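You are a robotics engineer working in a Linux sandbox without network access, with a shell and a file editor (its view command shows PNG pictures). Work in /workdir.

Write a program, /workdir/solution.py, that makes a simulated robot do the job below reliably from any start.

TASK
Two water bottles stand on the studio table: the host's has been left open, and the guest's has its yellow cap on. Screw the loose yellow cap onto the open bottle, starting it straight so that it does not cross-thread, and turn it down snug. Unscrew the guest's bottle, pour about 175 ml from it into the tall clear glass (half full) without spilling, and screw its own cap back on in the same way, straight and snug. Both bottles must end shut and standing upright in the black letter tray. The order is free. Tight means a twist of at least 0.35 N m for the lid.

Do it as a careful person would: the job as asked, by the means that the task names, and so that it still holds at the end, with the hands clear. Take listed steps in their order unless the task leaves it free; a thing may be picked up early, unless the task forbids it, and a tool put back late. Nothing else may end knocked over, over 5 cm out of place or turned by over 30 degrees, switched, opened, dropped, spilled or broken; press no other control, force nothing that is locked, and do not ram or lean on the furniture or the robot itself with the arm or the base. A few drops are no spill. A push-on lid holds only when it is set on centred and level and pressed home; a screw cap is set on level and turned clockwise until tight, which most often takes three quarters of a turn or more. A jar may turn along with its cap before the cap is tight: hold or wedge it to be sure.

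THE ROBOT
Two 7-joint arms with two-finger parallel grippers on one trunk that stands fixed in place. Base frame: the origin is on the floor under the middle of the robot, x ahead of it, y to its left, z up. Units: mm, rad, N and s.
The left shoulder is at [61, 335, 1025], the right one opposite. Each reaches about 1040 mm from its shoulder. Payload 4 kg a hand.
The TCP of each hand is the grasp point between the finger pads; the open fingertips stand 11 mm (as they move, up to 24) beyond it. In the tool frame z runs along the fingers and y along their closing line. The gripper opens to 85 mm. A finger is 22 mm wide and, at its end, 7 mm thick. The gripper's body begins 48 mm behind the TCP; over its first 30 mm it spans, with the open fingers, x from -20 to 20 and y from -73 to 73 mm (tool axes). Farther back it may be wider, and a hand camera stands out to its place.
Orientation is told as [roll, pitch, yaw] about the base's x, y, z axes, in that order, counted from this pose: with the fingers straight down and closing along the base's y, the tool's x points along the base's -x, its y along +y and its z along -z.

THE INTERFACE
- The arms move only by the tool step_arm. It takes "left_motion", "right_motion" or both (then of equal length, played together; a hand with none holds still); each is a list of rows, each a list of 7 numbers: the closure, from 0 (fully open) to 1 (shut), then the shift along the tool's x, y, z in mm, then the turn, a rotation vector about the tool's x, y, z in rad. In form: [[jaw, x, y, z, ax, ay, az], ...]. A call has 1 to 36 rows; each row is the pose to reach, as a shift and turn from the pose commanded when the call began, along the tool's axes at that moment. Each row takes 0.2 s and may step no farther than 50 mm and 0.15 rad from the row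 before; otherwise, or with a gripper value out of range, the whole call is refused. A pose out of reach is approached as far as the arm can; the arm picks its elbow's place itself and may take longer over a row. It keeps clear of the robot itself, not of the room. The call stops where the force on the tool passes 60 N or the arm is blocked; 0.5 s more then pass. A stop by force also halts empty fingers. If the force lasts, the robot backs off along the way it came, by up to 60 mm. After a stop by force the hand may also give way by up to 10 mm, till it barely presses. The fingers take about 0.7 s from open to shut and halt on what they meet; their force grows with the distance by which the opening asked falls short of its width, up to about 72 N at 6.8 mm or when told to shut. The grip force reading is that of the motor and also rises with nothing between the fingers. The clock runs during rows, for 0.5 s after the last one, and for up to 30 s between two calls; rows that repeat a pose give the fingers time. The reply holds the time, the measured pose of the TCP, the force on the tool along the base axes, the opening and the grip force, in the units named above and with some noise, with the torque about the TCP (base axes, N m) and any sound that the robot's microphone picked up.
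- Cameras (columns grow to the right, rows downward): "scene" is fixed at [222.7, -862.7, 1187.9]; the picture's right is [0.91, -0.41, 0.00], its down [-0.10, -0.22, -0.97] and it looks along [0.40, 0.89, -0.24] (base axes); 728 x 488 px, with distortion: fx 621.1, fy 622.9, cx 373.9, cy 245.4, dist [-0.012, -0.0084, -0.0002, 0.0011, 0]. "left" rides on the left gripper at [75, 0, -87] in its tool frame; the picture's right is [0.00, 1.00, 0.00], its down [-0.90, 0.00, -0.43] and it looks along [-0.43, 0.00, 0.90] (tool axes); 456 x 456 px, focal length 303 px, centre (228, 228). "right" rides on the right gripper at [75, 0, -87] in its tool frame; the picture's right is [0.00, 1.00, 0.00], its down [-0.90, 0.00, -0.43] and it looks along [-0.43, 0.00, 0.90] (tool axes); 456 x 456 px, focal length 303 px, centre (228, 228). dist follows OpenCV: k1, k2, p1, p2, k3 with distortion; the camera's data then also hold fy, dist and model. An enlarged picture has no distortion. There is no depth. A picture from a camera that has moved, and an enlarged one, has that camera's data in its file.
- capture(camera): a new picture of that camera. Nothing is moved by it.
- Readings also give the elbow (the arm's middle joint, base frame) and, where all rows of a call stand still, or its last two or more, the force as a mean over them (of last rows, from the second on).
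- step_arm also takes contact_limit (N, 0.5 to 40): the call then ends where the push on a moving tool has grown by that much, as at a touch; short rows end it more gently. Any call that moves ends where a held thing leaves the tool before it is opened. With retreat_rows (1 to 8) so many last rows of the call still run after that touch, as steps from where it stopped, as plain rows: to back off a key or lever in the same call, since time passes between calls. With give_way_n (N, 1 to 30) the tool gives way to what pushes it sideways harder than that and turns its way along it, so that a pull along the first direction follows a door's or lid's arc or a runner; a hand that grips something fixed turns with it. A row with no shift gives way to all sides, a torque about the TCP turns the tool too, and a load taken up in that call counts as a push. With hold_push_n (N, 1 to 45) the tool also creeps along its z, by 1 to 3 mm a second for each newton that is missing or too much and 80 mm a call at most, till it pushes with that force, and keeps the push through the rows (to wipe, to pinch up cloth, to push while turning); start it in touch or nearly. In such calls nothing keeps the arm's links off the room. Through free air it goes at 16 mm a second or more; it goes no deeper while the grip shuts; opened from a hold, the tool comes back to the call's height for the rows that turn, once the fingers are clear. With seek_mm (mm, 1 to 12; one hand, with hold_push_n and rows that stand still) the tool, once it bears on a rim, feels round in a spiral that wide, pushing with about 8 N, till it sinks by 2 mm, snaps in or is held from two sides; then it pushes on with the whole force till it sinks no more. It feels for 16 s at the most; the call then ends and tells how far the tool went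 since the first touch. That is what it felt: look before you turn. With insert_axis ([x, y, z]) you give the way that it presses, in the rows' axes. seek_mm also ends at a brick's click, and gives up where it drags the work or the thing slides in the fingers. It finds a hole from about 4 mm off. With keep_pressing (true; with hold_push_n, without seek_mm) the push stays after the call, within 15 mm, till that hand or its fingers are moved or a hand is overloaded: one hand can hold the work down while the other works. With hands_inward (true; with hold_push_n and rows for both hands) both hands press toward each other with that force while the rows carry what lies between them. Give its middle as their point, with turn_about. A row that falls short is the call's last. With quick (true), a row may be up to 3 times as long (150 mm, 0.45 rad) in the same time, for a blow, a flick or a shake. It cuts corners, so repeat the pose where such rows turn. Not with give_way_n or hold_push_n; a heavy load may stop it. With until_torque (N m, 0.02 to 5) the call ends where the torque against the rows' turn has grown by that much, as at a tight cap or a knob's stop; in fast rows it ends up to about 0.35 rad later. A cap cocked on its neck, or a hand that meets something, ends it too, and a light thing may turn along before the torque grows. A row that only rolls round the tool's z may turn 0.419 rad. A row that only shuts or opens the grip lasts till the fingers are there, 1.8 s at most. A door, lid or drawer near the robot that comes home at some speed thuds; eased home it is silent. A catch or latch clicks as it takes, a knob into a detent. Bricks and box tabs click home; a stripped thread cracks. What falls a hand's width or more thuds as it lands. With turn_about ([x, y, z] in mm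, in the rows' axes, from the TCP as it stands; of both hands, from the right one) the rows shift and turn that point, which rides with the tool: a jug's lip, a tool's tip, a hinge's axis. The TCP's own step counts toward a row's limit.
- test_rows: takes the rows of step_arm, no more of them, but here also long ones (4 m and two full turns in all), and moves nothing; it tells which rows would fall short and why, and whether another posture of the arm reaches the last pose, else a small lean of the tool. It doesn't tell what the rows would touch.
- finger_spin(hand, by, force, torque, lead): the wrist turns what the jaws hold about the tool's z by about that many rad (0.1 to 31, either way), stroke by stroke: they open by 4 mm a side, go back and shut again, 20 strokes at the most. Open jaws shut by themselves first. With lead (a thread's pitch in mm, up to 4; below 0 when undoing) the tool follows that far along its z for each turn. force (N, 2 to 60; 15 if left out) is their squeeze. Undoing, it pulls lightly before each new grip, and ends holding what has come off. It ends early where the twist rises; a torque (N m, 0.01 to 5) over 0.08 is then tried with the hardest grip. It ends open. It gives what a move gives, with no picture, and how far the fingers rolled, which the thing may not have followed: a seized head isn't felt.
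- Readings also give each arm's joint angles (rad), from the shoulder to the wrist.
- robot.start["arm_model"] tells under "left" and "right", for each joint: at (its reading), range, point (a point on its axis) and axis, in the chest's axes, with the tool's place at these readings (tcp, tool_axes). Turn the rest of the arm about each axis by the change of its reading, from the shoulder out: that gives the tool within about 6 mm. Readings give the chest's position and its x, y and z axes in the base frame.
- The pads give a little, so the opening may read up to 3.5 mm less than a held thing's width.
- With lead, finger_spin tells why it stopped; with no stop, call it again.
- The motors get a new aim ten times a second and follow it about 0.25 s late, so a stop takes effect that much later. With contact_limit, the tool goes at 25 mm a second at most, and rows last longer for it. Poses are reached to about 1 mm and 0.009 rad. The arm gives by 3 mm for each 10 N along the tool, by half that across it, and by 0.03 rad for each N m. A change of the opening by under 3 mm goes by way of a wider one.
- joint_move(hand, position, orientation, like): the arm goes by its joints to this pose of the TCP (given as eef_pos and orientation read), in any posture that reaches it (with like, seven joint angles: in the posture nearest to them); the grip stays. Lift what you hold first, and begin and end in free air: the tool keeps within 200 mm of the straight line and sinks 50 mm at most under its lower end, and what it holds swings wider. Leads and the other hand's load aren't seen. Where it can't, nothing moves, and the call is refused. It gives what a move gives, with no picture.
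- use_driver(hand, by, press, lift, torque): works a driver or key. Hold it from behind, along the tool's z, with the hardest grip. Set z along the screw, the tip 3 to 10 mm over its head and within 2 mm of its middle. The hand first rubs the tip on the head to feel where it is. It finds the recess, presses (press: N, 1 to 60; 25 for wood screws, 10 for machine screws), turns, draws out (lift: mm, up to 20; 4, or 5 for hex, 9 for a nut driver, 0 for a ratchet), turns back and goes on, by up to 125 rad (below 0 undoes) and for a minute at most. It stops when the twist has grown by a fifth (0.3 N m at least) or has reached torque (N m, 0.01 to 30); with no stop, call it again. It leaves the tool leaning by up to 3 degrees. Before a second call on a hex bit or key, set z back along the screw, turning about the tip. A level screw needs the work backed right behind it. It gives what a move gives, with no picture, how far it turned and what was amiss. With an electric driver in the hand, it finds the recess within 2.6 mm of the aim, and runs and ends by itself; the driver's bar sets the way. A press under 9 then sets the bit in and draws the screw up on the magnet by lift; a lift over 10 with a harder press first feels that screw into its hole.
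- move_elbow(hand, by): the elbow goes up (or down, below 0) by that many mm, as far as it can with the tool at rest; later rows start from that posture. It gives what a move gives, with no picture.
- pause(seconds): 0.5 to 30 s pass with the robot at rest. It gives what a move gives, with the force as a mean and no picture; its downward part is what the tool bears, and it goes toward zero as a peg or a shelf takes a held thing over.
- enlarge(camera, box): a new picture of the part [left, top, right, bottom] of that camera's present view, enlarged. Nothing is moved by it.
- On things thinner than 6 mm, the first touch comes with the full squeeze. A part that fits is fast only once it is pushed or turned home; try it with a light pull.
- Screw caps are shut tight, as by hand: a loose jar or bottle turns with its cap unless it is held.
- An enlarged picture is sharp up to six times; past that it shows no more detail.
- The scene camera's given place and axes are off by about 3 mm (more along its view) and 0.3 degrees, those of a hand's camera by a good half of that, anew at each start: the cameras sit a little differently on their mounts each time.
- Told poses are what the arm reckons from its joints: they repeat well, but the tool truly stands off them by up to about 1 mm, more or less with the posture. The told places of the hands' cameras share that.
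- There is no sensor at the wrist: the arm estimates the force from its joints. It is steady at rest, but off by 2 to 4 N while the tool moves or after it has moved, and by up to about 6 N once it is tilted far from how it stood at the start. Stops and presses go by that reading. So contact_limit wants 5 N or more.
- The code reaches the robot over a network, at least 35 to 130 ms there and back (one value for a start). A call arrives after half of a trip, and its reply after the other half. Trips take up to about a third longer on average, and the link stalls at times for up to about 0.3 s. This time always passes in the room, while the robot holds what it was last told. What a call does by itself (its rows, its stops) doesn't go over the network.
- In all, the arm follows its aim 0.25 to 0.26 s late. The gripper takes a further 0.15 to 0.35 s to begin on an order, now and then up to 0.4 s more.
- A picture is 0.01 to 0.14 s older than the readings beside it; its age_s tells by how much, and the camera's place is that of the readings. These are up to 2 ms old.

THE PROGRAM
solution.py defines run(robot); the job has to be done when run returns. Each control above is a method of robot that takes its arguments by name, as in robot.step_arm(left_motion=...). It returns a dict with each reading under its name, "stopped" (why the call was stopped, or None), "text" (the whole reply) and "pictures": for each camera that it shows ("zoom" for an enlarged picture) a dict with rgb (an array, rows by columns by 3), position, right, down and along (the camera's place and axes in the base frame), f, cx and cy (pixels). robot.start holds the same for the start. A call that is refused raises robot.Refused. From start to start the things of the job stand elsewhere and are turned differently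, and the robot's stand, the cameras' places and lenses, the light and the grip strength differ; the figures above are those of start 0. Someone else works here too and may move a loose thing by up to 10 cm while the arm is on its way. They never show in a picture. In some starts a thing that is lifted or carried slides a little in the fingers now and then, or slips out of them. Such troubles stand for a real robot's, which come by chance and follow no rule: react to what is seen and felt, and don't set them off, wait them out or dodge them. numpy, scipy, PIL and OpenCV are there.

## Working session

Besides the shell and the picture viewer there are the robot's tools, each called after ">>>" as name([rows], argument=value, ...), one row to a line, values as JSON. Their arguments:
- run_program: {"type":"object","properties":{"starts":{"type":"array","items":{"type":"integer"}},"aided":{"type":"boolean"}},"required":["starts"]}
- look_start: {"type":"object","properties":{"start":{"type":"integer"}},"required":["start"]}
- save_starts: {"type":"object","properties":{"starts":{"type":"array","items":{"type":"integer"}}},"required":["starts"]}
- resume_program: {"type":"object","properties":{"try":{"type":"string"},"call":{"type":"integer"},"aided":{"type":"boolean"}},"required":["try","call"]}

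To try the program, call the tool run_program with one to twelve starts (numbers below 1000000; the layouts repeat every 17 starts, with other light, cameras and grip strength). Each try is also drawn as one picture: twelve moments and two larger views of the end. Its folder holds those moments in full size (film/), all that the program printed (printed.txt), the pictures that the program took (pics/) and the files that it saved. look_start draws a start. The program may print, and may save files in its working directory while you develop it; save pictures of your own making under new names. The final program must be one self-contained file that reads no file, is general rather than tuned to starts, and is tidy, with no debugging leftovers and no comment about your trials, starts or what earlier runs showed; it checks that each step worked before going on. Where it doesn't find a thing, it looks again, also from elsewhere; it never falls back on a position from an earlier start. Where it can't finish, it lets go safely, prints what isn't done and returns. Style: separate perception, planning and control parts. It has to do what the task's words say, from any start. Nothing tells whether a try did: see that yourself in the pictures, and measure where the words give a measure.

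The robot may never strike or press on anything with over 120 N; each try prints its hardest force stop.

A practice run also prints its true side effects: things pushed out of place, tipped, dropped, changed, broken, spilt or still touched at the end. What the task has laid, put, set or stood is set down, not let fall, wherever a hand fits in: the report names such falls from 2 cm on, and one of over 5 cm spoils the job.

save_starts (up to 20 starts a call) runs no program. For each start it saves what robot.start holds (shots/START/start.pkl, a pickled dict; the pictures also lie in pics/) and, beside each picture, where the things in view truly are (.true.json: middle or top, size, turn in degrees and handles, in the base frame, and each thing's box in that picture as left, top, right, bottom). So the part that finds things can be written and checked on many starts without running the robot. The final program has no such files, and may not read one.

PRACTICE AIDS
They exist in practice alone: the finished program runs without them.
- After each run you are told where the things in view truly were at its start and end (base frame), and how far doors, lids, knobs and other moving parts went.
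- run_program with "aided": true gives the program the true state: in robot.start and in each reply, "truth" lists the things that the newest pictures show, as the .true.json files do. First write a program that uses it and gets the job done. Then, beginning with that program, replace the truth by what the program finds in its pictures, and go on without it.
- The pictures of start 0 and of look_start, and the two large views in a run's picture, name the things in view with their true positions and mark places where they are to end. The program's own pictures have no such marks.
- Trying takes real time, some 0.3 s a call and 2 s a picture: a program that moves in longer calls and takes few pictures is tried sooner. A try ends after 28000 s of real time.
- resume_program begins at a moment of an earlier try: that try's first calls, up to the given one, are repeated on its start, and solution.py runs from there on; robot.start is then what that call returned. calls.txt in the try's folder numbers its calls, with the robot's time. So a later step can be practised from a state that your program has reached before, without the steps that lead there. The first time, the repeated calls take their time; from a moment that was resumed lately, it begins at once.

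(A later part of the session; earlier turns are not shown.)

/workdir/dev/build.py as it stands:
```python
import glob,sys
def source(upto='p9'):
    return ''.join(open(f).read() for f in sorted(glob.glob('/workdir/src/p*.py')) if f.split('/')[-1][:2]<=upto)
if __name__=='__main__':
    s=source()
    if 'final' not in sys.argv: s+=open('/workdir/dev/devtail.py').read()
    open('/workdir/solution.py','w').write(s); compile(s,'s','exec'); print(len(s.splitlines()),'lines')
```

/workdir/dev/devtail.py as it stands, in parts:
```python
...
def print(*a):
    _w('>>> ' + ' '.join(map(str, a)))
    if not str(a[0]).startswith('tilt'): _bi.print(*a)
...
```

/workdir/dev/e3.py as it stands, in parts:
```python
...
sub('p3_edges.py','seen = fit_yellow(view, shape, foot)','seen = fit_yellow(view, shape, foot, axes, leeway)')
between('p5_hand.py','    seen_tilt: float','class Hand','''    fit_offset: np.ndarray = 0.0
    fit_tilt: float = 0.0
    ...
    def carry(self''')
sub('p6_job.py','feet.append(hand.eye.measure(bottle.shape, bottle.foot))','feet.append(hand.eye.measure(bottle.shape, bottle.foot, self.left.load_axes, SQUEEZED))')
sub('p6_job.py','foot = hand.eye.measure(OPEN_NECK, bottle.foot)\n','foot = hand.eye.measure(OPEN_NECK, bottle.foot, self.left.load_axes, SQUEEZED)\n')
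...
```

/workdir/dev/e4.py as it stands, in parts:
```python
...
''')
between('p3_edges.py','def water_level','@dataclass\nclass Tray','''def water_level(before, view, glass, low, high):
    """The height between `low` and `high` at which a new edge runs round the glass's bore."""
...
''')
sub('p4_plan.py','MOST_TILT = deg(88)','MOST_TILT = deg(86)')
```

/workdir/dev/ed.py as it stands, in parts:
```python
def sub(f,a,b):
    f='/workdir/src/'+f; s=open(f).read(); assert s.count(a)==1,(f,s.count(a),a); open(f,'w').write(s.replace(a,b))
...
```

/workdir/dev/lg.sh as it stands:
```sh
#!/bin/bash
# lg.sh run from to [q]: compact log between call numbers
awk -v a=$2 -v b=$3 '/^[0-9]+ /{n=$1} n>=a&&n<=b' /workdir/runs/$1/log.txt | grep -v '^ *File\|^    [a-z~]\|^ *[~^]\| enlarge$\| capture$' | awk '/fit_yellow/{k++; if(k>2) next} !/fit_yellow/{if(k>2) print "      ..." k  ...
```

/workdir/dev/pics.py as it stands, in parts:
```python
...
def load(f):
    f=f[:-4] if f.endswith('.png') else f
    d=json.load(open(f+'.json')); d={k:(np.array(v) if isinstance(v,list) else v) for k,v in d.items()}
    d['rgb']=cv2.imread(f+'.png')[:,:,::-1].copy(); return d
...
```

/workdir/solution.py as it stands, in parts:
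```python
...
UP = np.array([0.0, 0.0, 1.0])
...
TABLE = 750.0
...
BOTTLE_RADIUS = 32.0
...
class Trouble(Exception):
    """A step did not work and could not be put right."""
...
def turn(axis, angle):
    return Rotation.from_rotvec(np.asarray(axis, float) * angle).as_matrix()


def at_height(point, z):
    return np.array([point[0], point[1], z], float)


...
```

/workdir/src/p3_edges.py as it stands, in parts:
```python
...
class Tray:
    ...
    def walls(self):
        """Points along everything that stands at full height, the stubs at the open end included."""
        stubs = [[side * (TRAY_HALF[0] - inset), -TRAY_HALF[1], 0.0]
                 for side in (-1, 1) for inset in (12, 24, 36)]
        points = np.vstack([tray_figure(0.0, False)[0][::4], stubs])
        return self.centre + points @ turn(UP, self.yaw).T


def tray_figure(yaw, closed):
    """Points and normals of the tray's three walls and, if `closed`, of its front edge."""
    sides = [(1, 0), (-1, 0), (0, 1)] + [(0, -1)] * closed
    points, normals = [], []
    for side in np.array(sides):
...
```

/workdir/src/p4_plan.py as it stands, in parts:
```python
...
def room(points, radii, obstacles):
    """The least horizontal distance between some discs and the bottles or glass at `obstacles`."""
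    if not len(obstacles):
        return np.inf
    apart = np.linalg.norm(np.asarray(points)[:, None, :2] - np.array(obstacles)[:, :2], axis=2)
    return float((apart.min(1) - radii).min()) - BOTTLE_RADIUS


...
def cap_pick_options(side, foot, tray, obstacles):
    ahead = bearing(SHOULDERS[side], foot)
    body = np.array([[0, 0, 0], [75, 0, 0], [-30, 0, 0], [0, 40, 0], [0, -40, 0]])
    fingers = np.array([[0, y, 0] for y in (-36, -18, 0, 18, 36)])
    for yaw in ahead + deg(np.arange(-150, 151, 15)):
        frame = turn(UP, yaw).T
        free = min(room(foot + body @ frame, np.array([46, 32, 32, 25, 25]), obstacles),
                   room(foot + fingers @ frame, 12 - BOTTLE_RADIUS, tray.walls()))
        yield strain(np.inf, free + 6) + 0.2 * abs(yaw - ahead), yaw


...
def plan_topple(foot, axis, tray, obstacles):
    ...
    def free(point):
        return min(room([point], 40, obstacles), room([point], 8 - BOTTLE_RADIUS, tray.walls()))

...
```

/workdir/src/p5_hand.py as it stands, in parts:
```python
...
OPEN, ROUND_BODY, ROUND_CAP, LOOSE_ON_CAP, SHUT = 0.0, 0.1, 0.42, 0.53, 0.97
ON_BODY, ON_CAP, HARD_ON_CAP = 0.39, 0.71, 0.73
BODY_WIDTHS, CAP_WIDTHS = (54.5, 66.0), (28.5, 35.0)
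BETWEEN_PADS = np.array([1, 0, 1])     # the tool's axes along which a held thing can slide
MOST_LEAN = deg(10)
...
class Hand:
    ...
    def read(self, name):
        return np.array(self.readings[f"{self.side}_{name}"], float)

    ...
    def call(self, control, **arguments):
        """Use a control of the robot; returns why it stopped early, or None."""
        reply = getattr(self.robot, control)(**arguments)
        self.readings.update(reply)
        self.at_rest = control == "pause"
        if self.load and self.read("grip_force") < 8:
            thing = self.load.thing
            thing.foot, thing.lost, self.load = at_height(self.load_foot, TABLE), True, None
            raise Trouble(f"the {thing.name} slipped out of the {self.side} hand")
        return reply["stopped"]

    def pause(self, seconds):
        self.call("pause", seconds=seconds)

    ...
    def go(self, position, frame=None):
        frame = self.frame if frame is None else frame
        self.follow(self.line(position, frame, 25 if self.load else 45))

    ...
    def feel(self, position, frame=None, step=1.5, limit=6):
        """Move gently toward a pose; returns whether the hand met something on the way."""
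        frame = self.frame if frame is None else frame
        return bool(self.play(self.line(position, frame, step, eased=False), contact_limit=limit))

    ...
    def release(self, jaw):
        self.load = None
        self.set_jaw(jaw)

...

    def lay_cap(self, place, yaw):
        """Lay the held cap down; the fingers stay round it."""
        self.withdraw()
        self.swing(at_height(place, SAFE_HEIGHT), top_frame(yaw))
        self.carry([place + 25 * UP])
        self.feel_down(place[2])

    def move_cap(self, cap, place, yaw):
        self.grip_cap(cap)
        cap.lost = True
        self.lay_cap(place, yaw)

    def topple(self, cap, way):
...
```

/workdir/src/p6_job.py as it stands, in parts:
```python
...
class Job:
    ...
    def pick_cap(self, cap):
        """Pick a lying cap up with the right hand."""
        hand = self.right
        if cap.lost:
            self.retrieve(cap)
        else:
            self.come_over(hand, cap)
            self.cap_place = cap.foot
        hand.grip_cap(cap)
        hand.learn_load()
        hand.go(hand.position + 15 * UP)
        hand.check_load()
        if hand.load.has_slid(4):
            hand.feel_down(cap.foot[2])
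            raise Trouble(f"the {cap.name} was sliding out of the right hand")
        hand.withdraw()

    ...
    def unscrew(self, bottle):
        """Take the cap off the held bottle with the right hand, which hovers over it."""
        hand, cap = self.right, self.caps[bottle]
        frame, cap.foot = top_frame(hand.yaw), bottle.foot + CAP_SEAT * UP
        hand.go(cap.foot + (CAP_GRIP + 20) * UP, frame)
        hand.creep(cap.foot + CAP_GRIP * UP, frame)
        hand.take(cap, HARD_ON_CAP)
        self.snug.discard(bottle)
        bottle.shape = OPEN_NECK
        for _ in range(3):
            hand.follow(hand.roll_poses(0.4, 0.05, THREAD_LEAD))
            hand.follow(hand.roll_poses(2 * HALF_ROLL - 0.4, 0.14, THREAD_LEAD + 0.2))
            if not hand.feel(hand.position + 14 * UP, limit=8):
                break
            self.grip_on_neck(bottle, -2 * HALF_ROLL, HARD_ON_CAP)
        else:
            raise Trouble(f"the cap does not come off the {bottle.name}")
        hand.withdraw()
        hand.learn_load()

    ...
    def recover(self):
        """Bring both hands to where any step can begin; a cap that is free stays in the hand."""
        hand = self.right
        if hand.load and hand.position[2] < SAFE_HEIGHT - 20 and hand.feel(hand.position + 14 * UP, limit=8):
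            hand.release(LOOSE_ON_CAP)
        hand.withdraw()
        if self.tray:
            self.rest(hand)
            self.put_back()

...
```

```bash
cd /workdir/dev; grep -n "INJECT\|>>>" ../runs/018_start14/log.txt | head -20; awk '/INJECT/{f=1} f' ../runs/018_start14/log.txt | grep -v ' enlarge$\| capture$' | grep -v '^ *File' | awk '/fit_yellow/{k++; if(k>2) next} !/fit_yellow/{k=0} {print}' | sed -E 's/ q\[[^]]*\]//' | cut -c1-190 | sed -n 20,75p
```

```text
1:>>> MODE 14 watch
174:>>> The host's bottle is shut: 273 degrees, 0.57 N m.
307:>>> The guest's bottle has slid by 5.6 mm.
342:>>> INJECT after tilt
357:>>> Trouble: the guest's cap slipped out of the right hand.
450:>>> Trouble: the right hand met something on its way in.
507:>>> Trouble: the right hand met something on its way in.
565:>>> Trouble: the right hand met something on its way in.
622:>>> Trouble: the right hand met something on its way in.
695:>>> Trouble: the right hand met something on its way in.
761:>>> Trouble: the guest's cap slipped out of the right hand.
855:>>> Trouble: the guest's bottle is nowhere to be seen.
946:>>> Trouble: the guest's bottle is nowhere to be seen.
1038:>>> Trouble: the guest's bottle is nowhere to be seen.
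1121:>>> Trouble: the host's bottle is nowhere to be seen.
1202:>>> Trouble: the host's bottle is nowhere to be seen.
1287:>>> Trouble: the host's bottle is nowhere to be seen.
1368:>>> Trouble: the host's bottle is nowhere to be seen.
1443:>>> Trouble: the host's bottle is nowhere to be seen.
1444:>>> Not done: the glass is not poured; the guest's bottle has not been shut snug; the bottles could not be checked.
      cheapest carry the bottle across: ((array([434.38, 185.17, 924.82]), -1.2210270714943547), (array([482.71, -40.62, 925.  ]), -1.3105926535897932))
204 _run/persist/recover/put_back/carry_over/fly/carry step_arm L p[435.0 184.7 1044.0] F[1 -0 -8] Mz0.04 w61.2 g65 t365/1485
      TRUE water bottle [434.0, 187.0, 1030.0] tilt 4 yaw -85.0
205 _run/persist/recover/put_back/carry_over/fly/carry step_arm L p[483.2 -40.6 1044.8] F[2 1 -7] Mz-0.16 w61.2 g65 t369/1495
      TRUE water bottle [483.0, -39.0, 1031.0] tilt 4 yaw -90.0
206 _run/persist/recover/put_back/feel_down/feel step_arm L p[483.4 -40.8 938.1] F[1 -1 -7] Mz0.11 w61.2 g64 t377/1514
      TRUE water bottle [483.0, -39.0, 925.0] tilt 4 yaw -90.0
207 _run/persist/recover/put_back/feel_down/feel step_arm L p[482.9 -40.5 875.7] F[1 0 -7] Mz-0.01 w61.2 g65 t382/1529 STOP stopped in row 24 (left hand): the force on the tool changed by as
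      TRUE water bottle [483.0, -39.0, 862.0] tilt 4 yaw -90.0
208 _run/persist/recover/put_back/feel_down/feel step_arm L p[482.9 -40.5 875.7] F[2 0 -6] Mz-0.11 w61.2 g65 t384/1533 STOP stopped in row 5 (left hand): the force on the tool changed by as 
209 _run/persist/recover/put_back/feel_down/release/set_jaw step_arm L p[482.9 -40.5 875.8] F[2 0 -4] Mz-0.23 w85.2 g0 t385/1536
      TRUE water bottle [481.0, -31.0, 860.0] tilt 0 yaw -90.0
210 _run/persist/recover/put_back/withdraw/go step_arm L p[463.9 32.3 875.8] F[1 -1 -3] Mz-0.04 w85.2 g0 t386/1538
211 _run/persist/recover/put_back/withdraw/go step_arm L p[464.1 32.0 1099.8] F[2 -3 -4] Mz-0.16 w85.2 g0 t388/1541
      locate_tray [497.5 -110.0 750.0] 13.5
213 st/open_up/hold_in_tray/find_glass/look_into/swing/try_swing joint_move L p[388.5 444.0 1119.5] F[2 -2 -1] Mz0.15 w85.2 g0 t399/1558
214 n_tray/find_glass/look_into/measure_glass/close/settle/pause pause L p[388.6 443.8 1119.7] F[1 -2 -1] Mz0.12 w85.2 g0 R p[319.9 -300.1 1289.7] F[-0 -1 -2] Mz-0.01 w40.0 g0 t400/1561
      glass_candidates 0.65[459 444] 0.17[518 509] 0.14[519 455]
      cheapest hold the bottle: -1.3089969389957472
216 erve_guest/open_up/hold_in_tray/hold/home_in/swing/try_swing joint_move L p[464.0 31.9 1099.8] F[2 -0 -3] Mz-0.02 w85.2 g0 t407/1574
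217 in_tray/hold/home_in/spot/measure/measure/close/settle/pause pause L p[464.1 32.0 1100.2] F[2 -1 -3] Mz0.05 w85.2 g0 R p[319.9 -300.1 1289.7] F[0 -1 -2] Mz0.10 w40.0 g0 t408/1575
      fit_yellow 2 [482.3 -32.4 753.4] d[-1.2 8.0 -0.6] sup 1.00
219 _run/persist/serve_guest/open_up/hold_in_tray/hold/go step_arm L p[462.8 40.3 893.2] F[0 -1 -3] Mz0.33 w85.2 g0 t410/1582
220 old_in_tray/hold/close_on/measure/measure/close/settle/pause pause L p[462.7 40.2 893.7] F[1 -1 -3] Mz0.24 w85.2 g0 R p[319.9 -300.1 1289.7] F[-0 0 -2] Mz0.01 w40.0 g0 t411/1583
      fit_yellow 2 [482.9 -31.4 755.7] d[0.6 1.0 1.7] sup 1.00
222 st/serve_guest/open_up/hold_in_tray/hold/close_on/creep/feel step_arm L p[482.6 -31.5 868.9] F[2 0 -3] Mz-0.04 w85.2 g0 t415/1591
223 /serve_guest/open_up/hold_in_tray/hold/close_on/take/set_jaw step_arm L p[482.7 -31.5 869.1] F[-0 0 -3] Mz-0.10 w61.6 g62 t417/1594
      TRUE water bottle [483.0, -31.0, 861.0] tilt 0 yaw -89.0
224 st/serve_guest/open_up/hold_in_tray/hold/close_on/take/pause pause L p[482.8 -31.4 869.1] F[-0 -0 -3] Mz-0.03 w61.6 g62 R p[319.9 -300.1 1289.7] F[0 1 0] Mz-0.09 w40.0 g0 t418/1597
      fit_yellow 2 [-110.6 -2.2 23.2] d[1.8 -2.2 -1.4] sup 0.83
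226 _run/persist/serve_guest/open_up/fetch_cap/release/set_jaw step_arm R p[319.8 -300.1 1289.7] F[0 1 0] Mz-0.07 w50.0 g0 t419/1602
227 _run/persist/serve_guest/open_up/fetch_cap/swing/try_swing joint_move R p[483.5 -31.7 1053.1] F[-1 -1 -1] Mz0.02 w50.0 g0 t430/1629
228 _run/persist/serve_guest/open_up/fetch_cap/release/set_jaw step_arm L p[483.1 -31.3 869.0] F[2 -1 -4] Mz-0.15 w76.8 g0 t432/1632
      TRUE water bottle [483.0, -31.0, 860.0] tilt 0 yaw -89.0
229 run/persist/serve_guest/open_up/fetch_cap/close/settle/pause pause L p[483.1 -31.3 869.0] F[2 -1 -4] Mz-0.17 w76.8 g0 R p[483.5 -31.8 1053.3] F[-1 -1 -1] Mz0.07 w50.0 g0 t433/1634
      fit_yellow 2 [482.5 -30.8 754.2] d[-0.4 0.6 0.2] sup 0.97
232 _run/persist/serve_guest/open_up/fetch_cap/take/set_jaw step_arm L p[482.9 -31.3 869.0] F[1 -0 -4] Mz-0.16 w61.6 g66 t434/1643
233 _run/persist/serve_guest/open_up/fetch_cap/take/pause pause L p[482.9 -31.3 869.0] F[1 -0 -4] Mz-0.12 w61.6 g66 R p[483.4 -31.8 1053.3] F[-1 -1 -0] Mz0.04 w50.0 g0 t436/1645
234 _run/persist/serve_guest/open_up/fetch_cap/withdraw/go step_arm R p[483.0 -31.5 1099.5] F[0 0 -1] Mz0.08 w50.0 g0 t436/1647
235 /open_up/fetch_cap/pick_cap/retrieve/put_back/feel_down/feel step_arm L p[482.9 -31.3 869.0] F[2 -0 -3] Mz-0.16 w61.6 g66 t438/1650 STOP stopped in row 4 (left hand): the force on the to
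236 /open_up/fetch_cap/pick_cap/retrieve/put_back/feel_down/feel step_arm L p[482.9 -31.3 869.0] F[2 -1 -3] Mz-0.25 w61.6 g66 t440/1654 STOP stopped in row 7 (left hand): the force on the to
237 tch_cap/pick_cap/retrieve/put_back/feel_down/release/set_jaw step_arm L p[482.9 -31.3 869.0] F[2 -1 -4] Mz-0.21 w84.8 g0 t441/1657
238 est/open_up/fetch_cap/pick_cap/retrieve/put_back/withdraw/go step_arm L p[463.2 41.6 869.6] F[2 -2 -3] Mz-0.23 w84.8 g0 t442/1658
239 est/open_up/fetch_cap/pick_cap/retrieve/put_back/withdraw/go step_arm L p[464.5 42.0 1099.5] F[2 -1 -5] Mz-0.21 w84.8 g0 t445/1662
240 est/open_up/fetch_cap/pick_cap/retrieve/rest/swing/try_swing joint_move L p[330.3 520.2 1230.1] F[1 -0 -2] Mz-0.17 w84.8 g0 t455/1678
241 est/open_up/fetch_cap/pick_cap/retrieve/rest/swing/try_swing joint_move R p[319.7 -299.7 1290.4] F[2 -2 -2] Mz0.20 w50.0 g0 t466/1696
242 /retrieve/spot/measure/measure_fallen_cap/close/settle/pause pause L p[330.0 520.1 1230.1] F[0 -1 -1] Mz0.05 w84.8 g0 R p[319.9 -299.7 1290.3] F[2 -1 -2] Mz0.20 w50.0 g0 t467/1697
      fit_yellow 3 [516.9 -229.3 754.0] d[0.0 0.0 0.0] sup 0.00
      fit_yellow 3 [510.4 -229.3 769.6] d[0.0 0.0 0.0] sup 0.00
      cheapest reach the cap: 0.06273685187057125
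246 etch_cap/pick_cap/retrieve/come_over/home_in/swing/try_swing joint_move R p[499.1 -307.5 1099.8] F[-1 -0 0] Mz0.02 w50.0 g0 t473/1710
247 r/home_in/spot/measure/measure_fallen_cap/close/settle/pause pause L p[330.0 520.1 1230.1] F[2 -1 -0] Mz-0.04 w84.8 g0 R p[499.1 -307.6 1100.1] F[-1 -0 -0] Mz-0.01 w50.0 g0 t474/1711
      fit_yellow 3 [497.8 -308.0 749.6] d[-1.3 -0.5 -0.4] sup 0.80
249 serve_guest/open_up/fetch_cap/pick_cap/retrieve/come_over/go step_arm R p[498.4 -308.2 820.9] F[-1 -0 -1] Mz0.01 w50.0 g0 t477/1717
250 ieve/come_over/measure/measure_fallen_cap/close/settle/pause pause L p[330.0 520.1 1230.1] F[3 -1 0] Mz-0.03 w84.8 g0 R p[498.5 -308.2 820.9] F[-0 -0 -1] Mz0.01 w50.0 g0 t478/1718
      fit_yellow 3 [498.6 -308.6 752.8] d[0.8 -0.6 2.8] sup 0.97
```

```bash
cd /workdir; python3 - <<'E'
import json,glob
for s in (14,):
    f=glob.glob(f'shots/{s}/pics/*scene*.true.json')
    d=json.load(open(f[0]))
    print(type(d))
    for t in (d if isinstance(d,list) else d.get('things',d)):
        print(json.dumps(t)[:300])
E
ls runs/018_start14 runs/018_start14/pics | head -30
```

```text
<class 'dict'>
{"name": "water bottle", "centre": [597.0, -369.0, 856.0], "size": [64.0, 64.0, 213.0], "yaw": -9.0, "tilt": 0, "foot_top_z": [750.0, 963.0], "box": [399, 200, 424, 285]}
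{"name": "letter tray", "centre": [498.0, -112.0, 782.0], "size": [255.0, 345.0, 65.0], "yaw": 13.0, "tilt": 0, "foot_top_z": [750.0, 815.0], "box": [356, 266, 473, 360]}
{"name": "water bottle", "centre": [506.0, 152.0, 856.0], "size": [64.0, 64.0, 213.0], "yaw": -91.0, "tilt": 0, "foot_top_z": [750.0, 963.0], "box": [324, 261, 362, 380]}
{"name": "tall glass", "centre": [459.0, 442.0, 825.0], "size": [64.0, 62.0, 150.0], "yaw": 129.0, "tilt": 0, "foot_top_z": [750.0, 900.0], "box": [230, 358, 288, 494]}
{"name": "lid", "centre": [506.0, 152.0, 960.0], "size": [32.0, 32.0, 13.0], "yaw": -91.0, "tilt": 0, "foot_top_z": [953.0, 966.0], "box": [332, 250, 351, 263]}
{"name": "guest boom swivel", "centre": [704.0, 71.0, 847.0], "moves": "turns", "axis": [0.0, 0.0, 1.0], "pivot": [705.0, 70.0, 750.0], "now": -0.0, "shut_open": [0.0, 40.0], "box": [258, 265, 297, 315]}
runs/018_start14:
calls.txt
film
film.png
log.txt
pics
printed.txt
solution.py

runs/018_start14/pics:
000_left.json
000_left.png
000_right.json
000_right.png
000_scene.json
000_scene.png
001_left.json
001_left.png
002_right.json
002_right.png
005_left.json
005_left.png
007_zoom.json
007_zoom.png
008_zoom.json
008_zoom.png
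009_zoom.json
009_zoom.png
010_zoom.json
010_zoom.png
```

```bash
cd /workdir/dev; ./lg.sh 018_start14 250 256; ./lg.sh 018_start14 385 440 | tail -50
```

```text
250 settle/pause L p[330.0 520.1 1230.1] F[3 -1 0] Mz-0.03 w84.8 g0 R p[498.5 -308.2 820.9] F[-0 -0 -1] Mz0.01 w50.0 g0 t478/1718
   fit_yellow 3 [498.6 -308.6 752.8] d[0.8 -0.6 2.8] sup 0.97
   cheapest turn the cap over: (array([ 474.84, -420.3 ,  750.  ]), np.float64(1.2217304763960306))
252 creep/feel R p[498.8 -308.7 782.8] F[0 -2 2] Mz-0.04 w50.0 g0 t481/1724 STOP r9 touch
253 creep/feel R p[499.0 -308.5 782.6] F[1 -1 4] Mz-0.01 w50.0 g1 t482/1728 STOP r4 touch
>>> Trouble: the right hand met something on its way in.
254 withdraw/go R p[500.0 -307.2 1099.0] F[1 -0 -2] Mz-0.07 w50.0 g0 t485/1733
255 swing/try_swing joint_move R p[319.6 -299.7 1290.7] F[1 -1 -3] Mz0.02 w50.0 g0 t489/1738
   locate_tray [497.5 -110.0 750.0] 13.5
   fit_yellow 2 [488.7 -31.8 754.2] d[0.1 0.6 0.2] sup 0.99
398 take/set_jaw L p[489.0 -32.3 869.6] F[0 -1 -2] Mz0.05 w62.0 g65 t803/2324
399 take/pause L p[489.0 -32.3 869.6] F[1 -1 -1] Mz0.03 w62.0 g66 R p[488.7 -32.6 1053.1] F[0 1 -0] Mz0.04 w50.0 g0 t804/2326
400 withdraw/go R p[488.6 -32.3 1099.8] F[0 -0 -3] Mz0.01 w50.0 g0 t805/2328
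401 feel_down/feel L p[489.0 -32.3 869.6] F[1 -2 -2] Mz-0.04 w62.0 g65 t806/2331 STOP r4 touch
402 feel_down/feel L p[489.0 -32.3 869.6] F[1 -2 -2] Mz0.02 w62.0 g66 t808/2335 STOP r6 touch
403 release/set_jaw L p[489.0 -32.3 869.6] F[1 -2 -3] Mz0.00 w85.2 g0 t810/2337
404 withdraw/go L p[469.2 40.1 869.9] F[2 -2 -4] Mz-0.19 w85.2 g0 t811/2338
405 withdraw/go L p[469.5 40.4 1099.5] F[2 -2 -5] Mz-0.15 w85.2 g0 t813/2341
406 swing/try_swing joint_move L p[330.2 520.0 1230.1] F[0 0 -2] Mz-0.20 w85.2 g0 t823/2353
407 swing/try_swing joint_move R p[320.4 -299.9 1289.8] F[1 1 -2] Mz0.09 w50.0 g0 t834/2368
408 settle/pause L p[330.2 520.0 1229.8] F[1 -1 -1] Mz-0.02 w85.2 g0 R p[320.3 -299.9 1289.9] F[1 0 -2] Mz0.10 w50.0 g0 t835/2371
   fit_yellow 3 [499.4 -307.3 750.6] d[1.0 1.6 0.6] sup 0.92
   cheapest reach the cap: 0.06306967893097346
410 swing/try_swing joint_move R p[499.4 -307.1 1099.4] F[2 -2 -1] Mz0.00 w50.0 g0 t840/2376
411 settle/pause L p[330.1 520.0 1229.8] F[1 -1 -0] Mz-0.02 w85.2 g0 R p[499.2 -307.3 1099.7] F[1 -2 -1] Mz-0.02 w50.0 g0 t841/2377
   fit_yellow 3 [497.6 -308.0 749.7] d[-1.8 -0.7 -0.3] sup 0.79
   fit_yellow 3 [492.9 -308.0 764.1] d[0.0 -0.7 -1.6] sup 0.56
   ...19 fits
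413 come_over/go R p[497.0 -308.0 820.7] F[-1 0 -2] Mz0.02 w50.0 g0 t847/2388
414 settle/pause L p[330.1 520.0 1229.8] F[1 -0 0] Mz-0.11 w85.2 g0 R p[497.2 -307.9 821.4] F[-1 0 -2] Mz0.01 w50.0 g0 t848/2389
   fit_yellow 3 [498.6 -308.6 753.0] d[1.0 -0.6 3.0] sup 0.97
   cheapest turn the cap over: (array([ 474.84, -420.3 ,  750.  ]), np.float64(1.2217304763960306))
416 creep/feel R p[498.7 -307.5 781.9] F[-0 0 1] Mz0.14 w50.0 g0 t851/2395 STOP r10 touch
417 creep/feel R p[498.4 -308.0 782.2] F[-1 -0 0] Mz-0.03 w50.0 g0 t852/2397 STOP r3 touch
>>> Trouble: the right hand met something on its way in.
418 withdraw/go R p[500.2 -308.2 1099.7] F[1 -1 -1] Mz-0.06 w50.0 g0 t855/2401
419 swing/try_swing joint_move R p[319.7 -299.9 1290.0] F[-0 -0 -1] Mz0.06 w50.0 g0 t859/2406
   locate_tray [497.5 -110.0 750.0] 13.5
421 swing/try_swing joint_move L p[389.7 445.4 1120.2] F[1 -2 -2] Mz0.15 w85.2 g0 t862/2411
422 settle/pause L p[389.8 445.3 1120.3] F[1 -2 -1] Mz0.13 w85.2 g0 R p[319.9 -299.9 1289.9] F[-2 -1 0] Mz-0.08 w50.0 g0 t864/2413
   glass_candidates 0.66[460 445] 0.16[519 510] 0.16[519 455]
   cheapest hold the bottle: -1.3089969389957472
424 swing/try_swing joint_move L p[468.6 40.8 1100.3] F[2 -1 -4] Mz-0.05 w85.2 g0 t873/2424
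425 settle/pause L p[468.7 40.8 1100.4] F[2 -1 -3] Mz-0.05 w85.2 g0 R p[319.9 -299.9 1289.8] F[-2 0 -1] Mz-0.01 w50.0 g0 t874/2425
   fit_yellow 2 [490.3 -33.2 753.3] d[1.7 -1.4 -0.7] sup 1.00
427 hold/go L p[471.4 39.4 893.8] F[1 -2 -3] Mz0.01 w85.2 g0 t876/2429
428 settle/pause L p[471.3 39.4 893.8] F[1 -2 -3] Mz0.07 w85.2 g0 R p[320.0 -299.9 1289.8] F[-2 -0 -2] Mz0.00 w50.0 g0 t878/2430
   fit_yellow 2 [490.4 -32.5 755.6] d[0.1 0.7 1.6] sup 1.00
430 creep/feel L p[490.5 -32.7 868.6] F[0 0 -2] Mz-0.01 w85.2 g0 t881/2437
431 take/set_jaw L p[490.2 -32.7 868.9] F[0 -1 -3] Mz-0.18 w62.0 g66 t883/2441
   TRUE water bottle [490.0, -32.0, 860.0] tilt 0 yaw -87.0
432 take/pause L p[490.2 -32.7 868.9] F[0 -1 -2] Mz-0.16 w62.0 g66 R p[319.9 -299.9 1289.9] F[-1 -1 -2] Mz0.15 w50.0 g0 t884/2443
   fit_yellow 2 [-110.6 -1.4 23.2] d[1.8 -1.4 -1.0] sup 0.85
434 swing/try_swing joint_move R p[490.0 -32.1 1052.9] F[0 -1 -0] Mz-0.03 w50.0 g0 t896/2467
435 release/set_jaw L p[490.3 -32.5 868.6] F[1 -0 -3] Mz-0.11 w77.2 g0 t897/2468
436 settle/pause L p[490.3 -32.6 868.6] F[2 -1 -3] Mz-0.13 w77.2 g0 R p[490.2 -32.2 1053.0] F[-0 -1 -0] Mz0.02 w50.0 g0 t898/2469
   fit_yellow 2 [490.1 -31.7 754.3] d[-0.4 0.8 0.3] sup 0.97
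439 take/set_jaw L p[490.3 -32.5 868.7] F[1 -1 -3] Mz-0.07 w62.0 g66 t900/2477
440 take/pause L p[490.3 -32.5 868.7] F[1 -0 -3] Mz-0.05 w62.0 g66 R p[490.1 -32.2 1053.0] F[-0 -1 -0] Mz0.08 w50.0 g0 t901/2479
```

```bash
cd /workdir/dev; cat rp.py; grep -n "enlarge" ../runs/018_start14/log.txt | awk '{print $1}' | tr '\n' ' ' | cut -c1-900
```

```text
"""pictures of a run by the call number of log.txt"""
import glob,re,sys,pics
def files(run):
    run=run if '/' in run else '/workdir/runs/'+run
    calls=[l.split() for l in open(run+'/log.txt') if re.match(r'\d+ \S+ (capture|enlarge)$',l.strip())]
    fs=[f for f in sorted(glob.glob(run+'/pics/*.png'),key=lambda f:int(f.split('/')[-1].split('_')[0])) if not f.split('/')[-1].startswith('000')]
    return {int(c[0]):(f,c[1]) for c,f in zip(calls,fs)}
def pic(run,n): return pics.load(files(run)[n][0])
if __name__=='__main__':
    from mont import mont
    out=[]
    for a in sys.argv[3:]:
        if ':' in a: run,a=a.split(':')
        out+=[files(run)[int(n)][0] for n in a.split(',')]
    mont(out,int(sys.argv[1]),int(sys.argv[2]))
12:6 14:7 16:8 18:9 20:10 25:14 27:15 38:22 46:27 50:30 56:34 60:36 71:40 80:45 86:49 94:54 95:55 99:58 101:59 109:65 113:68 119:72 123:74 134:80 136:81 140:83 172:103 183:111 188:115 192:118 199:122 204:124 219:129 232:136 238:140 242:143 249:147 262:152 263:153 279:164 283:167 289:171 295:174 305:178 315:182 318:184 324:187 331:190 379:215 384:218 388:221 394:225 401:230 402:231 415:243 436:245 441:248 445:251 457:259 462:262 466:265 473:269 479:273 480:274 493:286 498:289 502:292 514:300 519:303 523:306 529:310 534:314 535:315 551:327 556:330 560:333 572:341 577:344 581:347 588:351 594:355 595:356 608:368 613:371 617:374 629:382 634:385 638:388 644:392 649:396 650:397 663:409 668:412 690:415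 702:423 707:426 711:429 717:433 722:437 723:438 736:450 741:453 745:456 770:466 775:469 778:471 783:475 786:477 788:478 793:482 797:485 800:487 802:488 807:492 812:496 816:499 819:501 821:502 823:
```

```bash
cd /workdir/dev; python3 rp.py 3 450 018_start14:245,248,251; ./lg.sh 018_start14 466 476
```

```text
   glass_candidates 0.64[460 446] 0.17[518 510] 0.16[519 454]
   cheapest hold the bottle: -1.3089969389957472
467 swing/try_swing joint_move L p[470.6 40.7 1100.0] F[2 -0 -2] Mz-0.06 w85.2 g0 t976/2626
468 settle/pause L p[470.7 40.6 1100.1] F[2 0 -3] Mz-0.06 w85.2 g0 R p[320.1 -299.7 1290.0] F[0 -2 -1] Mz0.13 w40.0 g0 t977/2628
   fit_yellow 2 [490.1 -31.9 754.0] d[0.0 0.0 0.0] sup 0.00
   fit_yellow 2 [479.2 -226.5 753.4] d[7.3 4.4 -0.6] sup 0.29
472 swing/try_swing joint_move L p[330.4 520.0 1230.0] F[-0 -1 -1] Mz-0.13 w85.2 g0 t989/2662
473 swing/try_swing joint_move R p[370.1 -129.4 1190.0] F[1 -2 -0] Mz0.17 w40.0 g0 t995/2677
474 settle/pause L p[330.3 520.0 1229.8] F[-0 -1 -0] Mz-0.02 w85.2 g0 R p[370.1 -129.7 1190.1] F[1 -1 -0] Mz0.16 w40.0 g0 t996/2679
   fit_yellow 2 [491.5 -25.4 755.5] d[1.4 6.4 1.5] sup 0.24
```

View /tmp/m.png

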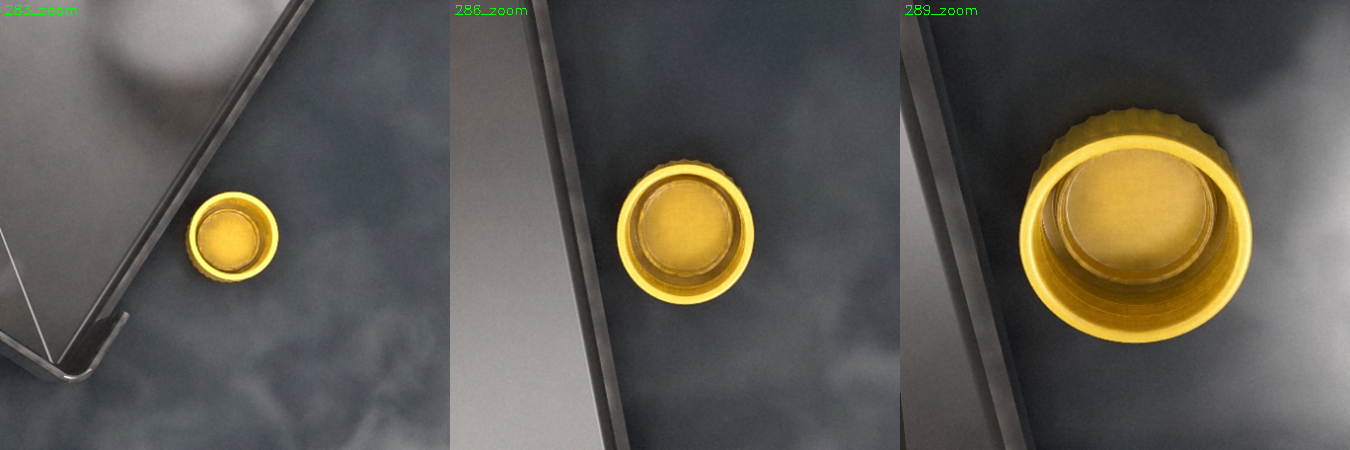

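```bash
cd /workdir/dev; ./lg.sh 018_start10 428 446; echo; cat ../runs/01[5-8]_start*/log.txt | grep "take/pause" | grep -o " R p.*" | awk '{for(i=1;i<=NF;i++) if($i ~ /^w/) print $i}' | sort | uniq -c | sort -k2 | tr '\n' ';'
```

```text
428 swing/try_swing joint_move R p[501.5 -347.1 1099.4] F[-2 -1 2] Mz0.11 w49.7 g0 t864/2545
429 settle/pause L p[330.2 520.6 1230.2] F[0 0 2] Mz-0.06 w85.2 g0 R p[501.4 -347.3 1099.9] F[-1 -0 2] Mz0.05 w49.7 g0 t865/2546
   fit_yellow 3 [501.3 -345.9 750.0] d[-0.6 1.5 -0.0] sup 1.00
431 come_over/go R p[501.1 -346.0 821.1] F[-2 -0 2] Mz-0.04 w49.7 g0 t868/2550
432 settle/pause L p[330.3 520.6 1230.2] F[1 -0 2] Mz0.00 w85.2 g0 R p[501.3 -346.0 821.6] F[-1 -1 1] Mz-0.03 w49.7 g0 t870/2552
   fit_yellow 3 [501.2 -345.7 750.7] d[-0.0 0.3 0.7] sup 0.99
434 creep/feel R p[501.4 -344.9 775.6] F[-1 -1 2] Mz-0.10 w49.7 g0 t872/2556
435 take/set_jaw R p[501.5 -344.9 775.6] F[-1 -1 2] Mz-0.11 w31.2 g30 t874/2558
   TRUE lid [501.0, -345.0, 757.0] tilt 0 yaw 51.0
436 take/pause L p[330.2 520.6 1230.2] F[1 -1 2] Mz-0.01 w85.2 g0 R p[501.5 -344.9 775.6] F[-1 -0 2] Mz-0.10 w31.2 g30 t875/2560
   fit_yellow 3 [-0.1 0.1 24.9] d[0.1 0.1 -0.7] sup 0.62
438 pick_cap/go R p[501.7 -345.2 790.7] F[-2 -1 -0] Mz-0.16 w31.2 g0 t876/2563
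   TRUE lid [501.0, -345.0, 772.0] tilt 0 yaw 51.0
>>> Trouble: the guest's cap slipped out of the right hand.
439 release/set_jaw R p[501.7 -345.2 790.5] F[-1 -1 0] Mz-0.10 w40.4 g0 t877/2565
440 withdraw/go R p[501.3 -344.7 1100.3] F[-1 -1 0] Mz-0.09 w40.4 g0 t880/2569
441 swing/try_swing joint_move R p[319.7 -299.9 1290.7] F[0 -2 2] Mz0.26 w40.4 g0 t885/2575
   locate_tray [522.5 -42.5 750.0] 0.0
443 swing/try_swing joint_move L p[505.4 371.3 1119.2] F[-0 0 4] Mz0.04 w85.2 g0 t889/2582
444 settle/pause L p[505.2 371.9 1119.7] F[-0 0 4] Mz0.05 w85.2 g0 R p[319.8 -300.0 1290.6] F[-0 -0 2] Mz0.11 w40.4 g0 t890/2584
   glass_candidates 0.64[573 374] 0.15[545 423] 0.11[547 325]
   cheapest hold the bottle: -1.2217304763960306
446 swing/try_swing joint_move L p[492.6 99.4 1099.5] F[-2 -2 3] Mz0.27 w85.2 g0 t897/2593

      3 w30.7;     16 w30.8;      1 w30.9;      6 w31.1;    134 w31.2;     61 w31.3;     21 w31.4;     17 w31.5;     51 w31.6;     14 w31.7;      1 w34.0;      3 w39.6;      2 w39.7;      2 w39.9;     43 w40.0;      2 w40.1;     12 w40.3;     14 w40.4;      4 w40.5;      4 w48.8;      2 w48.9;     49 w49.1;     46 w49.2;     13 w49.3;      1 w49.5;      1 w49.6;      5 w49.7;      3 w49.9;     13 w50.0;      1 w50.1;     14 w85.1;     45 w85.2;     16 w85.3;
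```

```bash
cd /workdir/dev; grep -h -B1 ">>> Trouble.*slipped" ../runs/01[2-8]_start*/log.txt | grep -v "^--" | sed -E 's/ q\[[^]]*\]//' | cut -c1-260 | grep -v TRUE | grep -v ">>>" | head -40
```

```text
160 _run/persist/serve_guest/open_up/fetch_cap/unscrew/w/_drop step_arm R p[522.8 1.8 1100.4] F[0 -1 -1] Mz-0.06 w23.2 g0 t282/627
78 _run/persist/cap_host/shut/seat_cap/w/act/_drop step_arm R p[546.7 -121.1 1019.7] F[-0 1 -1] Mz-0.05 w24.5 g0 t140/317
124 _run/persist/serve_guest/open_up/hold_in_tray/w/_drop step_arm L p[532.9 217.8 1011.4] F[-0 2 0] Mz-0.11 w23.1 g0 t218/483
84 _run/persist/cap_host/shut/seat_cap/w/_drop step_arm R p[567.2 -149.6 1051.4] F[-2 -1 1] Mz-0.03 w25.1 g0 t141/328
164 _run/persist/serve_guest/open_up/fetch_cap/unscrew/w/_drop step_arm R p[518.8 51.5 1001.3] F[-0 -0 0] Mz0.09 w23.2 g0 t305/679
162 _run/persist/serve_guest/open_up/fetch_cap/unscrew/w/_drop step_arm R p[522.0 0.5 1100.3] F[2 -1 -1] Mz-0.11 w23.2 g0 t282/681
78 _run/persist/cap_host/shut/seat_cap/w/act/_drop step_arm R p[546.4 -123.4 1019.7] F[-1 -0 0] Mz-0.11 w24.5 g0 t139/349
96 _run/persist/cap_host/shut/seat_cap/w/_drop step_arm R p[564.2 -94.7 1099.7] F[-0 0 0] Mz0.02 w24.8 g0 t169/434 EXTRA {'head pan, tilt': [0.232, 0.897]}
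79 _run/persist/cap_host/shut/w/act/_drop step_arm R p[511.7 -285.7 1099.5] F[0 0 -1] Mz0.05 w25.1 g0 t126/311
164 _run/persist/serve_guest/open_up/fetch_cap/unscrew/w/_drop step_arm R p[468.7 51.6 1099.5] F[1 1 0] Mz-0.16 w23.1 g0 t298/700
232 _run/persist/cap_guest/shut/seat_cap/w/_drop step_arm R p[470.2 -50.8 1053.0] F[-1 -0 2] Mz-0.02 w22.7 g0 t411/2116
78 _run/persist/cap_host/shut/w/put/_drop step_arm R p[630.1 22.5 813.5] F[-1 2 1] Mz0.18 w24.8 g0 t140/338
```

```bash
cd /workdir/dev; for f in ../runs/01[0-8]_start*/log.txt; do awk -v f=$f '/^[0-9]+ /{last=$0} /INJECT/{inj=NR} />>> Trouble.*(slipped|not to be seen|sliding)/{ if (!(inj && NR-inj<40)) print f, substr($0,1,90) "\n    " last}' $f; done | sed -E 's/ q\[[^]]*\]//' | cut -c1-260
```

```text
../runs/013_start2/log.txt >>> Trouble: the guest's bottle is sliding out of the left hand.
    115 ut_in_tray/lift/check_load/sight_load/close_in_hand/enlarged enlarge
../runs/013_start4/log.txt >>> Trouble: the host's bottle is sliding out of the left hand.
    29 ut_in_tray/lift/check_load/sight_load/close_in_hand/enlarged enlarge
../runs/013_start4/log.txt >>> Trouble: the host's bottle slipped out of the left hand.
    31 persist/recover/put_back/carry step_arm L p[600.4 -258.7 933.7] F[1 1 2] Mz-0.10 w52.0 g0 t60/106 STOP stopped in row 4 (left hand): the held thing left the tool; the commanded pose is now the measured one
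../runs/013_start4/log.txt >>> Trouble: the guest's cap is not to be seen in the right hand.
    316 t/shut/seat_cap/check_load/sight_load/close_in_hand/enlarged enlarge
../runs/013_start4/log.txt >>> Trouble: the guest's cap is not to be seen in the right hand.
    374 t/shut/seat_cap/check_load/sight_load/close_in_hand/enlarged enlarge
../runs/013_start4/log.txt >>> Trouble: the guest's cap is not to be seen in the right hand.
    428 t/shut/seat_cap/check_load/sight_load/close_in_hand/enlarged enlarge
../runs/014_start3/log.txt >>> Trouble: the host's cap slipped out of the right hand.
    72 persist/cap_host/shut/open_up/fetch_cap/pick_cap/withdraw/go step_arm R p[501.3 -319.6 920.2] F[-1 0 2] Mz0.21 w24.8 g0 t118/230 STOP stopped in row 11 (right hand): the held thing left the tool; the commanded pose is now the measured one
../runs/014_start7/log.txt >>> Trouble: the guest's bottle is not to be seen in the left hand.
    194 /bring_to_glass/check_load/sight_load/close_in_hand/enlarged enlarge
../runs/014_start8/log.txt >>> Trouble: the guest's bottle is sliding out of the left hand.
    171 g_to_glass/lift/check_load/sight_load/close_in_hand/enlarged enlarge
../runs/017_start14/log.txt >>> Trouble: the guest's bottle is sliding out of the left hand.
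    248 g_to_glass/lift/check_load/sight_load/close_in_hand/enlarged enlarge
../runs/017_start2/log.txt >>> Trouble: the guest's bottle is sliding out of the left hand.
    368 g_to_glass/lift/check_load/sight_load/close_in_hand/enlarged enlarge
../runs/017_start2/log.txt >>> Trouble: the guest's bottle slipped out of the left hand.
    402 _run/persist/serve_guest/pour/bring_to_glass/lift/carry step_arm L p[486.7 21.7 901.9] F[-1 3 -1] Mz-0.51 w63.7 g2 t1008/1627
../runs/018_start10/log.txt >>> Trouble: the guest's bottle is sliding out of the left hand.
    185 g_to_glass/lift/check_load/sight_load/close_in_hand/enlarged enlarge
../runs/018_start10/log.txt >>> Trouble: the guest's cap slipped out of the right hand.
    355 n/persist/serve_guest/open_up/fetch_cap/pick_cap/withdraw/go step_arm R p[501.4 -346.6 1099.9] F[-1 -0 0] Mz-0.06 w24.8 g0 t700/2260 STOP stopped in row 20 (right hand): the held thing left the tool; the commanded pose is now the measured one EXTRA {'h
../runs/018_start10/log.txt >>> Trouble: the guest's cap slipped out of the right hand.
    438 _run/persist/serve_guest/open_up/fetch_cap/pick_cap/go step_arm R p[501.7 -345.2 790.7] F[-2 -1 -0] Mz-0.16 w31.2 g0 t876/2563
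../runs/018_start12/log.txt >>> Trouble: the host's bottle is sliding out of the left hand.
    35 ld_in_tray/lift/check_load/sight_load/close_in_hand/enlarged enlarge
../runs/018_start14/log.txt >>> Trouble: the guest's cap slipped out of the right hand.
    460 _up/fetch_cap/pick_cap/retrieve/move_cap/lay_cap/withdraw/go step_arm R p[499.1 -307.6 1099.3] F[1 -1 -0] Mz0.07 w25.2 g0 t956/2555 EXTRA {'heard': 'thud, thud'}
../runs/018_start15/log.txt >>> Trouble: the host's bottle is sliding out of the left hand.
    35 ld_in_tray/lift/check_load/sight_load/close_in_hand/enlarged enlarge
../runs/018_start15/log.txt >>> Trouble: the host's cap slipped out of the right hand.
    93 _run/persist/cap_host/shut/open_up/fetch_cap/pick_cap/go step_arm R p[500.3 -319.7 791.4] F[-2 -2 1] Mz-0.22 w31.7 g0 t148/339
```

```bash
cd /workdir/dev; cat ed.py; python3 - <<'E'
from ed import sub
sub('p3_edges.py','''        return self.centre + points @ turn(UP, self.yaw).T

''','''        return self.centre + points @ turn(UP, self.yaw).T

    def border(self):
        """Points along all that a fingertip can meet: the walls, and the low lip at the open end."""
        return self.centre + tray_figure(self.yaw, True)[0][::2]

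''')
sub('p4_plan.py','''room(foot + fingers @ frame, 12 - BOTTLE_RADIUS, tray.walls()))''','''room(foot + fingers @ frame, 12 - BOTTLE_RADIUS, tray.border()))''')
sub('p4_plan.py','''room([point], 8 - BOTTLE_RADIUS, tray.walls()))''','''room([point], 8 - BOTTLE_RADIUS, tray.border()))''')
sub('p5_hand.py','(28.5, 35.0)','(28.5, 33.0)')
sub('p5_hand.py','''        if self.load and self.read("grip_force") < 8:
            thing = self.load.thing
            thing.foot, thing.lost, self.load = at_height(self.load_foot, TABLE), True, None
            raise Trouble(f"the {thing.name} slipped out of the {self.side} hand")
        return reply["stopped"]
''','''        if self.load and self.read("grip_force") < LEAST_GRIP:
            self.confirm_loss()
        return reply["stopped"]

    def confirm_loss(self):
        """Read a slack grip once more before the held thing is given up."""
        self.readings.update(self.robot.pause(seconds=0.5))
        if self.read("grip_force") < LEAST_GRIP:
            thing = self.load.thing
            thing.foot, thing.lost, self.load = at_height(self.load_foot, TABLE), True, None
            raise Trouble(f"the {thing.name} slipped out of the {self.side} hand")
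''')
sub('p5_hand.py','''BETWEEN_PADS = ''','''LEAST_GRIP = 8.0        # N: with less, nothing is held
BETWEEN_PADS = ''')
sub('p5_hand.py','''    def lay_cap(self, place, yaw):''','''    def comes_free(self):
        """Raise the held cap a little; returns whether nothing has held it back."""
        return not self.feel(self.position + 14 * UP, limit=8)

    def raise_cap(self):
        if not self.comes_free():
            self.release(ROUND_CAP)
            raise Trouble(f"the cap in the {self.side} hand is caught on something")

    def lay_cap(self, place, yaw):''')
sub('p5_hand.py','''        cap.lost = True
        self.lay_cap(place, yaw)''','''        cap.lost = True
        self.raise_cap()
        self.lay_cap(place, yaw)''')
sub('p6_job.py','''        hand.go(hand.position + 15 * UP)
''','''        hand.raise_cap()
''')
sub('p6_job.py','''            if not hand.feel(hand.position + 14 * UP, limit=8):
''','''            if hand.comes_free():
''')
sub('p6_job.py','''SAFE_HEIGHT - 20 and hand.feel(hand.position + 14 * UP, limit=8):''','''SAFE_HEIGHT - 20 and not hand.comes_free():''')
E
python3 build.py final; python3 - <<'E'
import ast,re,collections
s=open('/workdir/solution.py').read()
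t=ast.parse(s)
names=collections.Counter(re.findall(r'[A-Za-z_][A-Za-z_0-9]*',re.sub(r'""".*?"""|#.*','',s)))
defs=set()
for n in ast.walk(t):
    if isinstance(n,(ast.FunctionDef,ast.ClassDef)): defs.add(n.name)
    if isinstance(n,ast.Name) and isinstance(n.ctx,ast.Store): defs.add(n.id)
    if isinstance(n,ast.alias): defs.add(n.asname or n.name)
print('once:',[d for d in defs if names[d]<2])
for f in ast.walk(t):
    if isinstance(f,ast.FunctionDef):
        st={n.id for n in ast.walk(f) if isinstance(n,ast.Name) and isinstance(n.ctx,ast.Store)}|{a.arg for a in f.args.args}
        ld={n.id for n in ast.walk(f) if isinstance(n,ast.Name) and isinstance(n.ctx,ast.Load)}
        u=st-ld-{'_','self'}
        if u: print(f.name,u)
print(collections.Counter(min(len(l),120)//2*2 for l in s.splitlines() if len(l)>99))
for i,l in enumerate(s.splitlines(),1):
    if len(l)>108: print(i,len(l),l)
E
```

```text
def sub(f,a,b):
    f='/workdir/src/'+f; s=open(f).read(); assert s.count(a)==1,(f,s.count(a),a); open(f,'w').write(s.replace(a,b))
def between(f,a,b,new):
    f='/workdir/src/'+f; s=open(f).read(); i=s.index(a); j=s.index(b,i) if b else len(s); open(f,'w').write(s[:i]+new+s[j:])
1843 lines
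once: ['unit', 'BOTTLE_HEIGHT']
Counter({100: 24, 102: 16, 104: 13, 106: 5, 110: 2, 108: 1})
726 110     return cheapest([(strain(np.inf, free(foot - 26 * way)), way) for way in (axis, -axis)], "topple the cap")
1353 109         self.home_in(hand, bottle, lambda foot: hold_poses(foot, plan_hold(foot, self.obstacles(bottle)))[0])
1744 111                 print(f"The glass holds about {np.pi * GLASS_BORE ** 2 * (level - GLASS_FLOOR) / 1e3:.0f} ml.")
```

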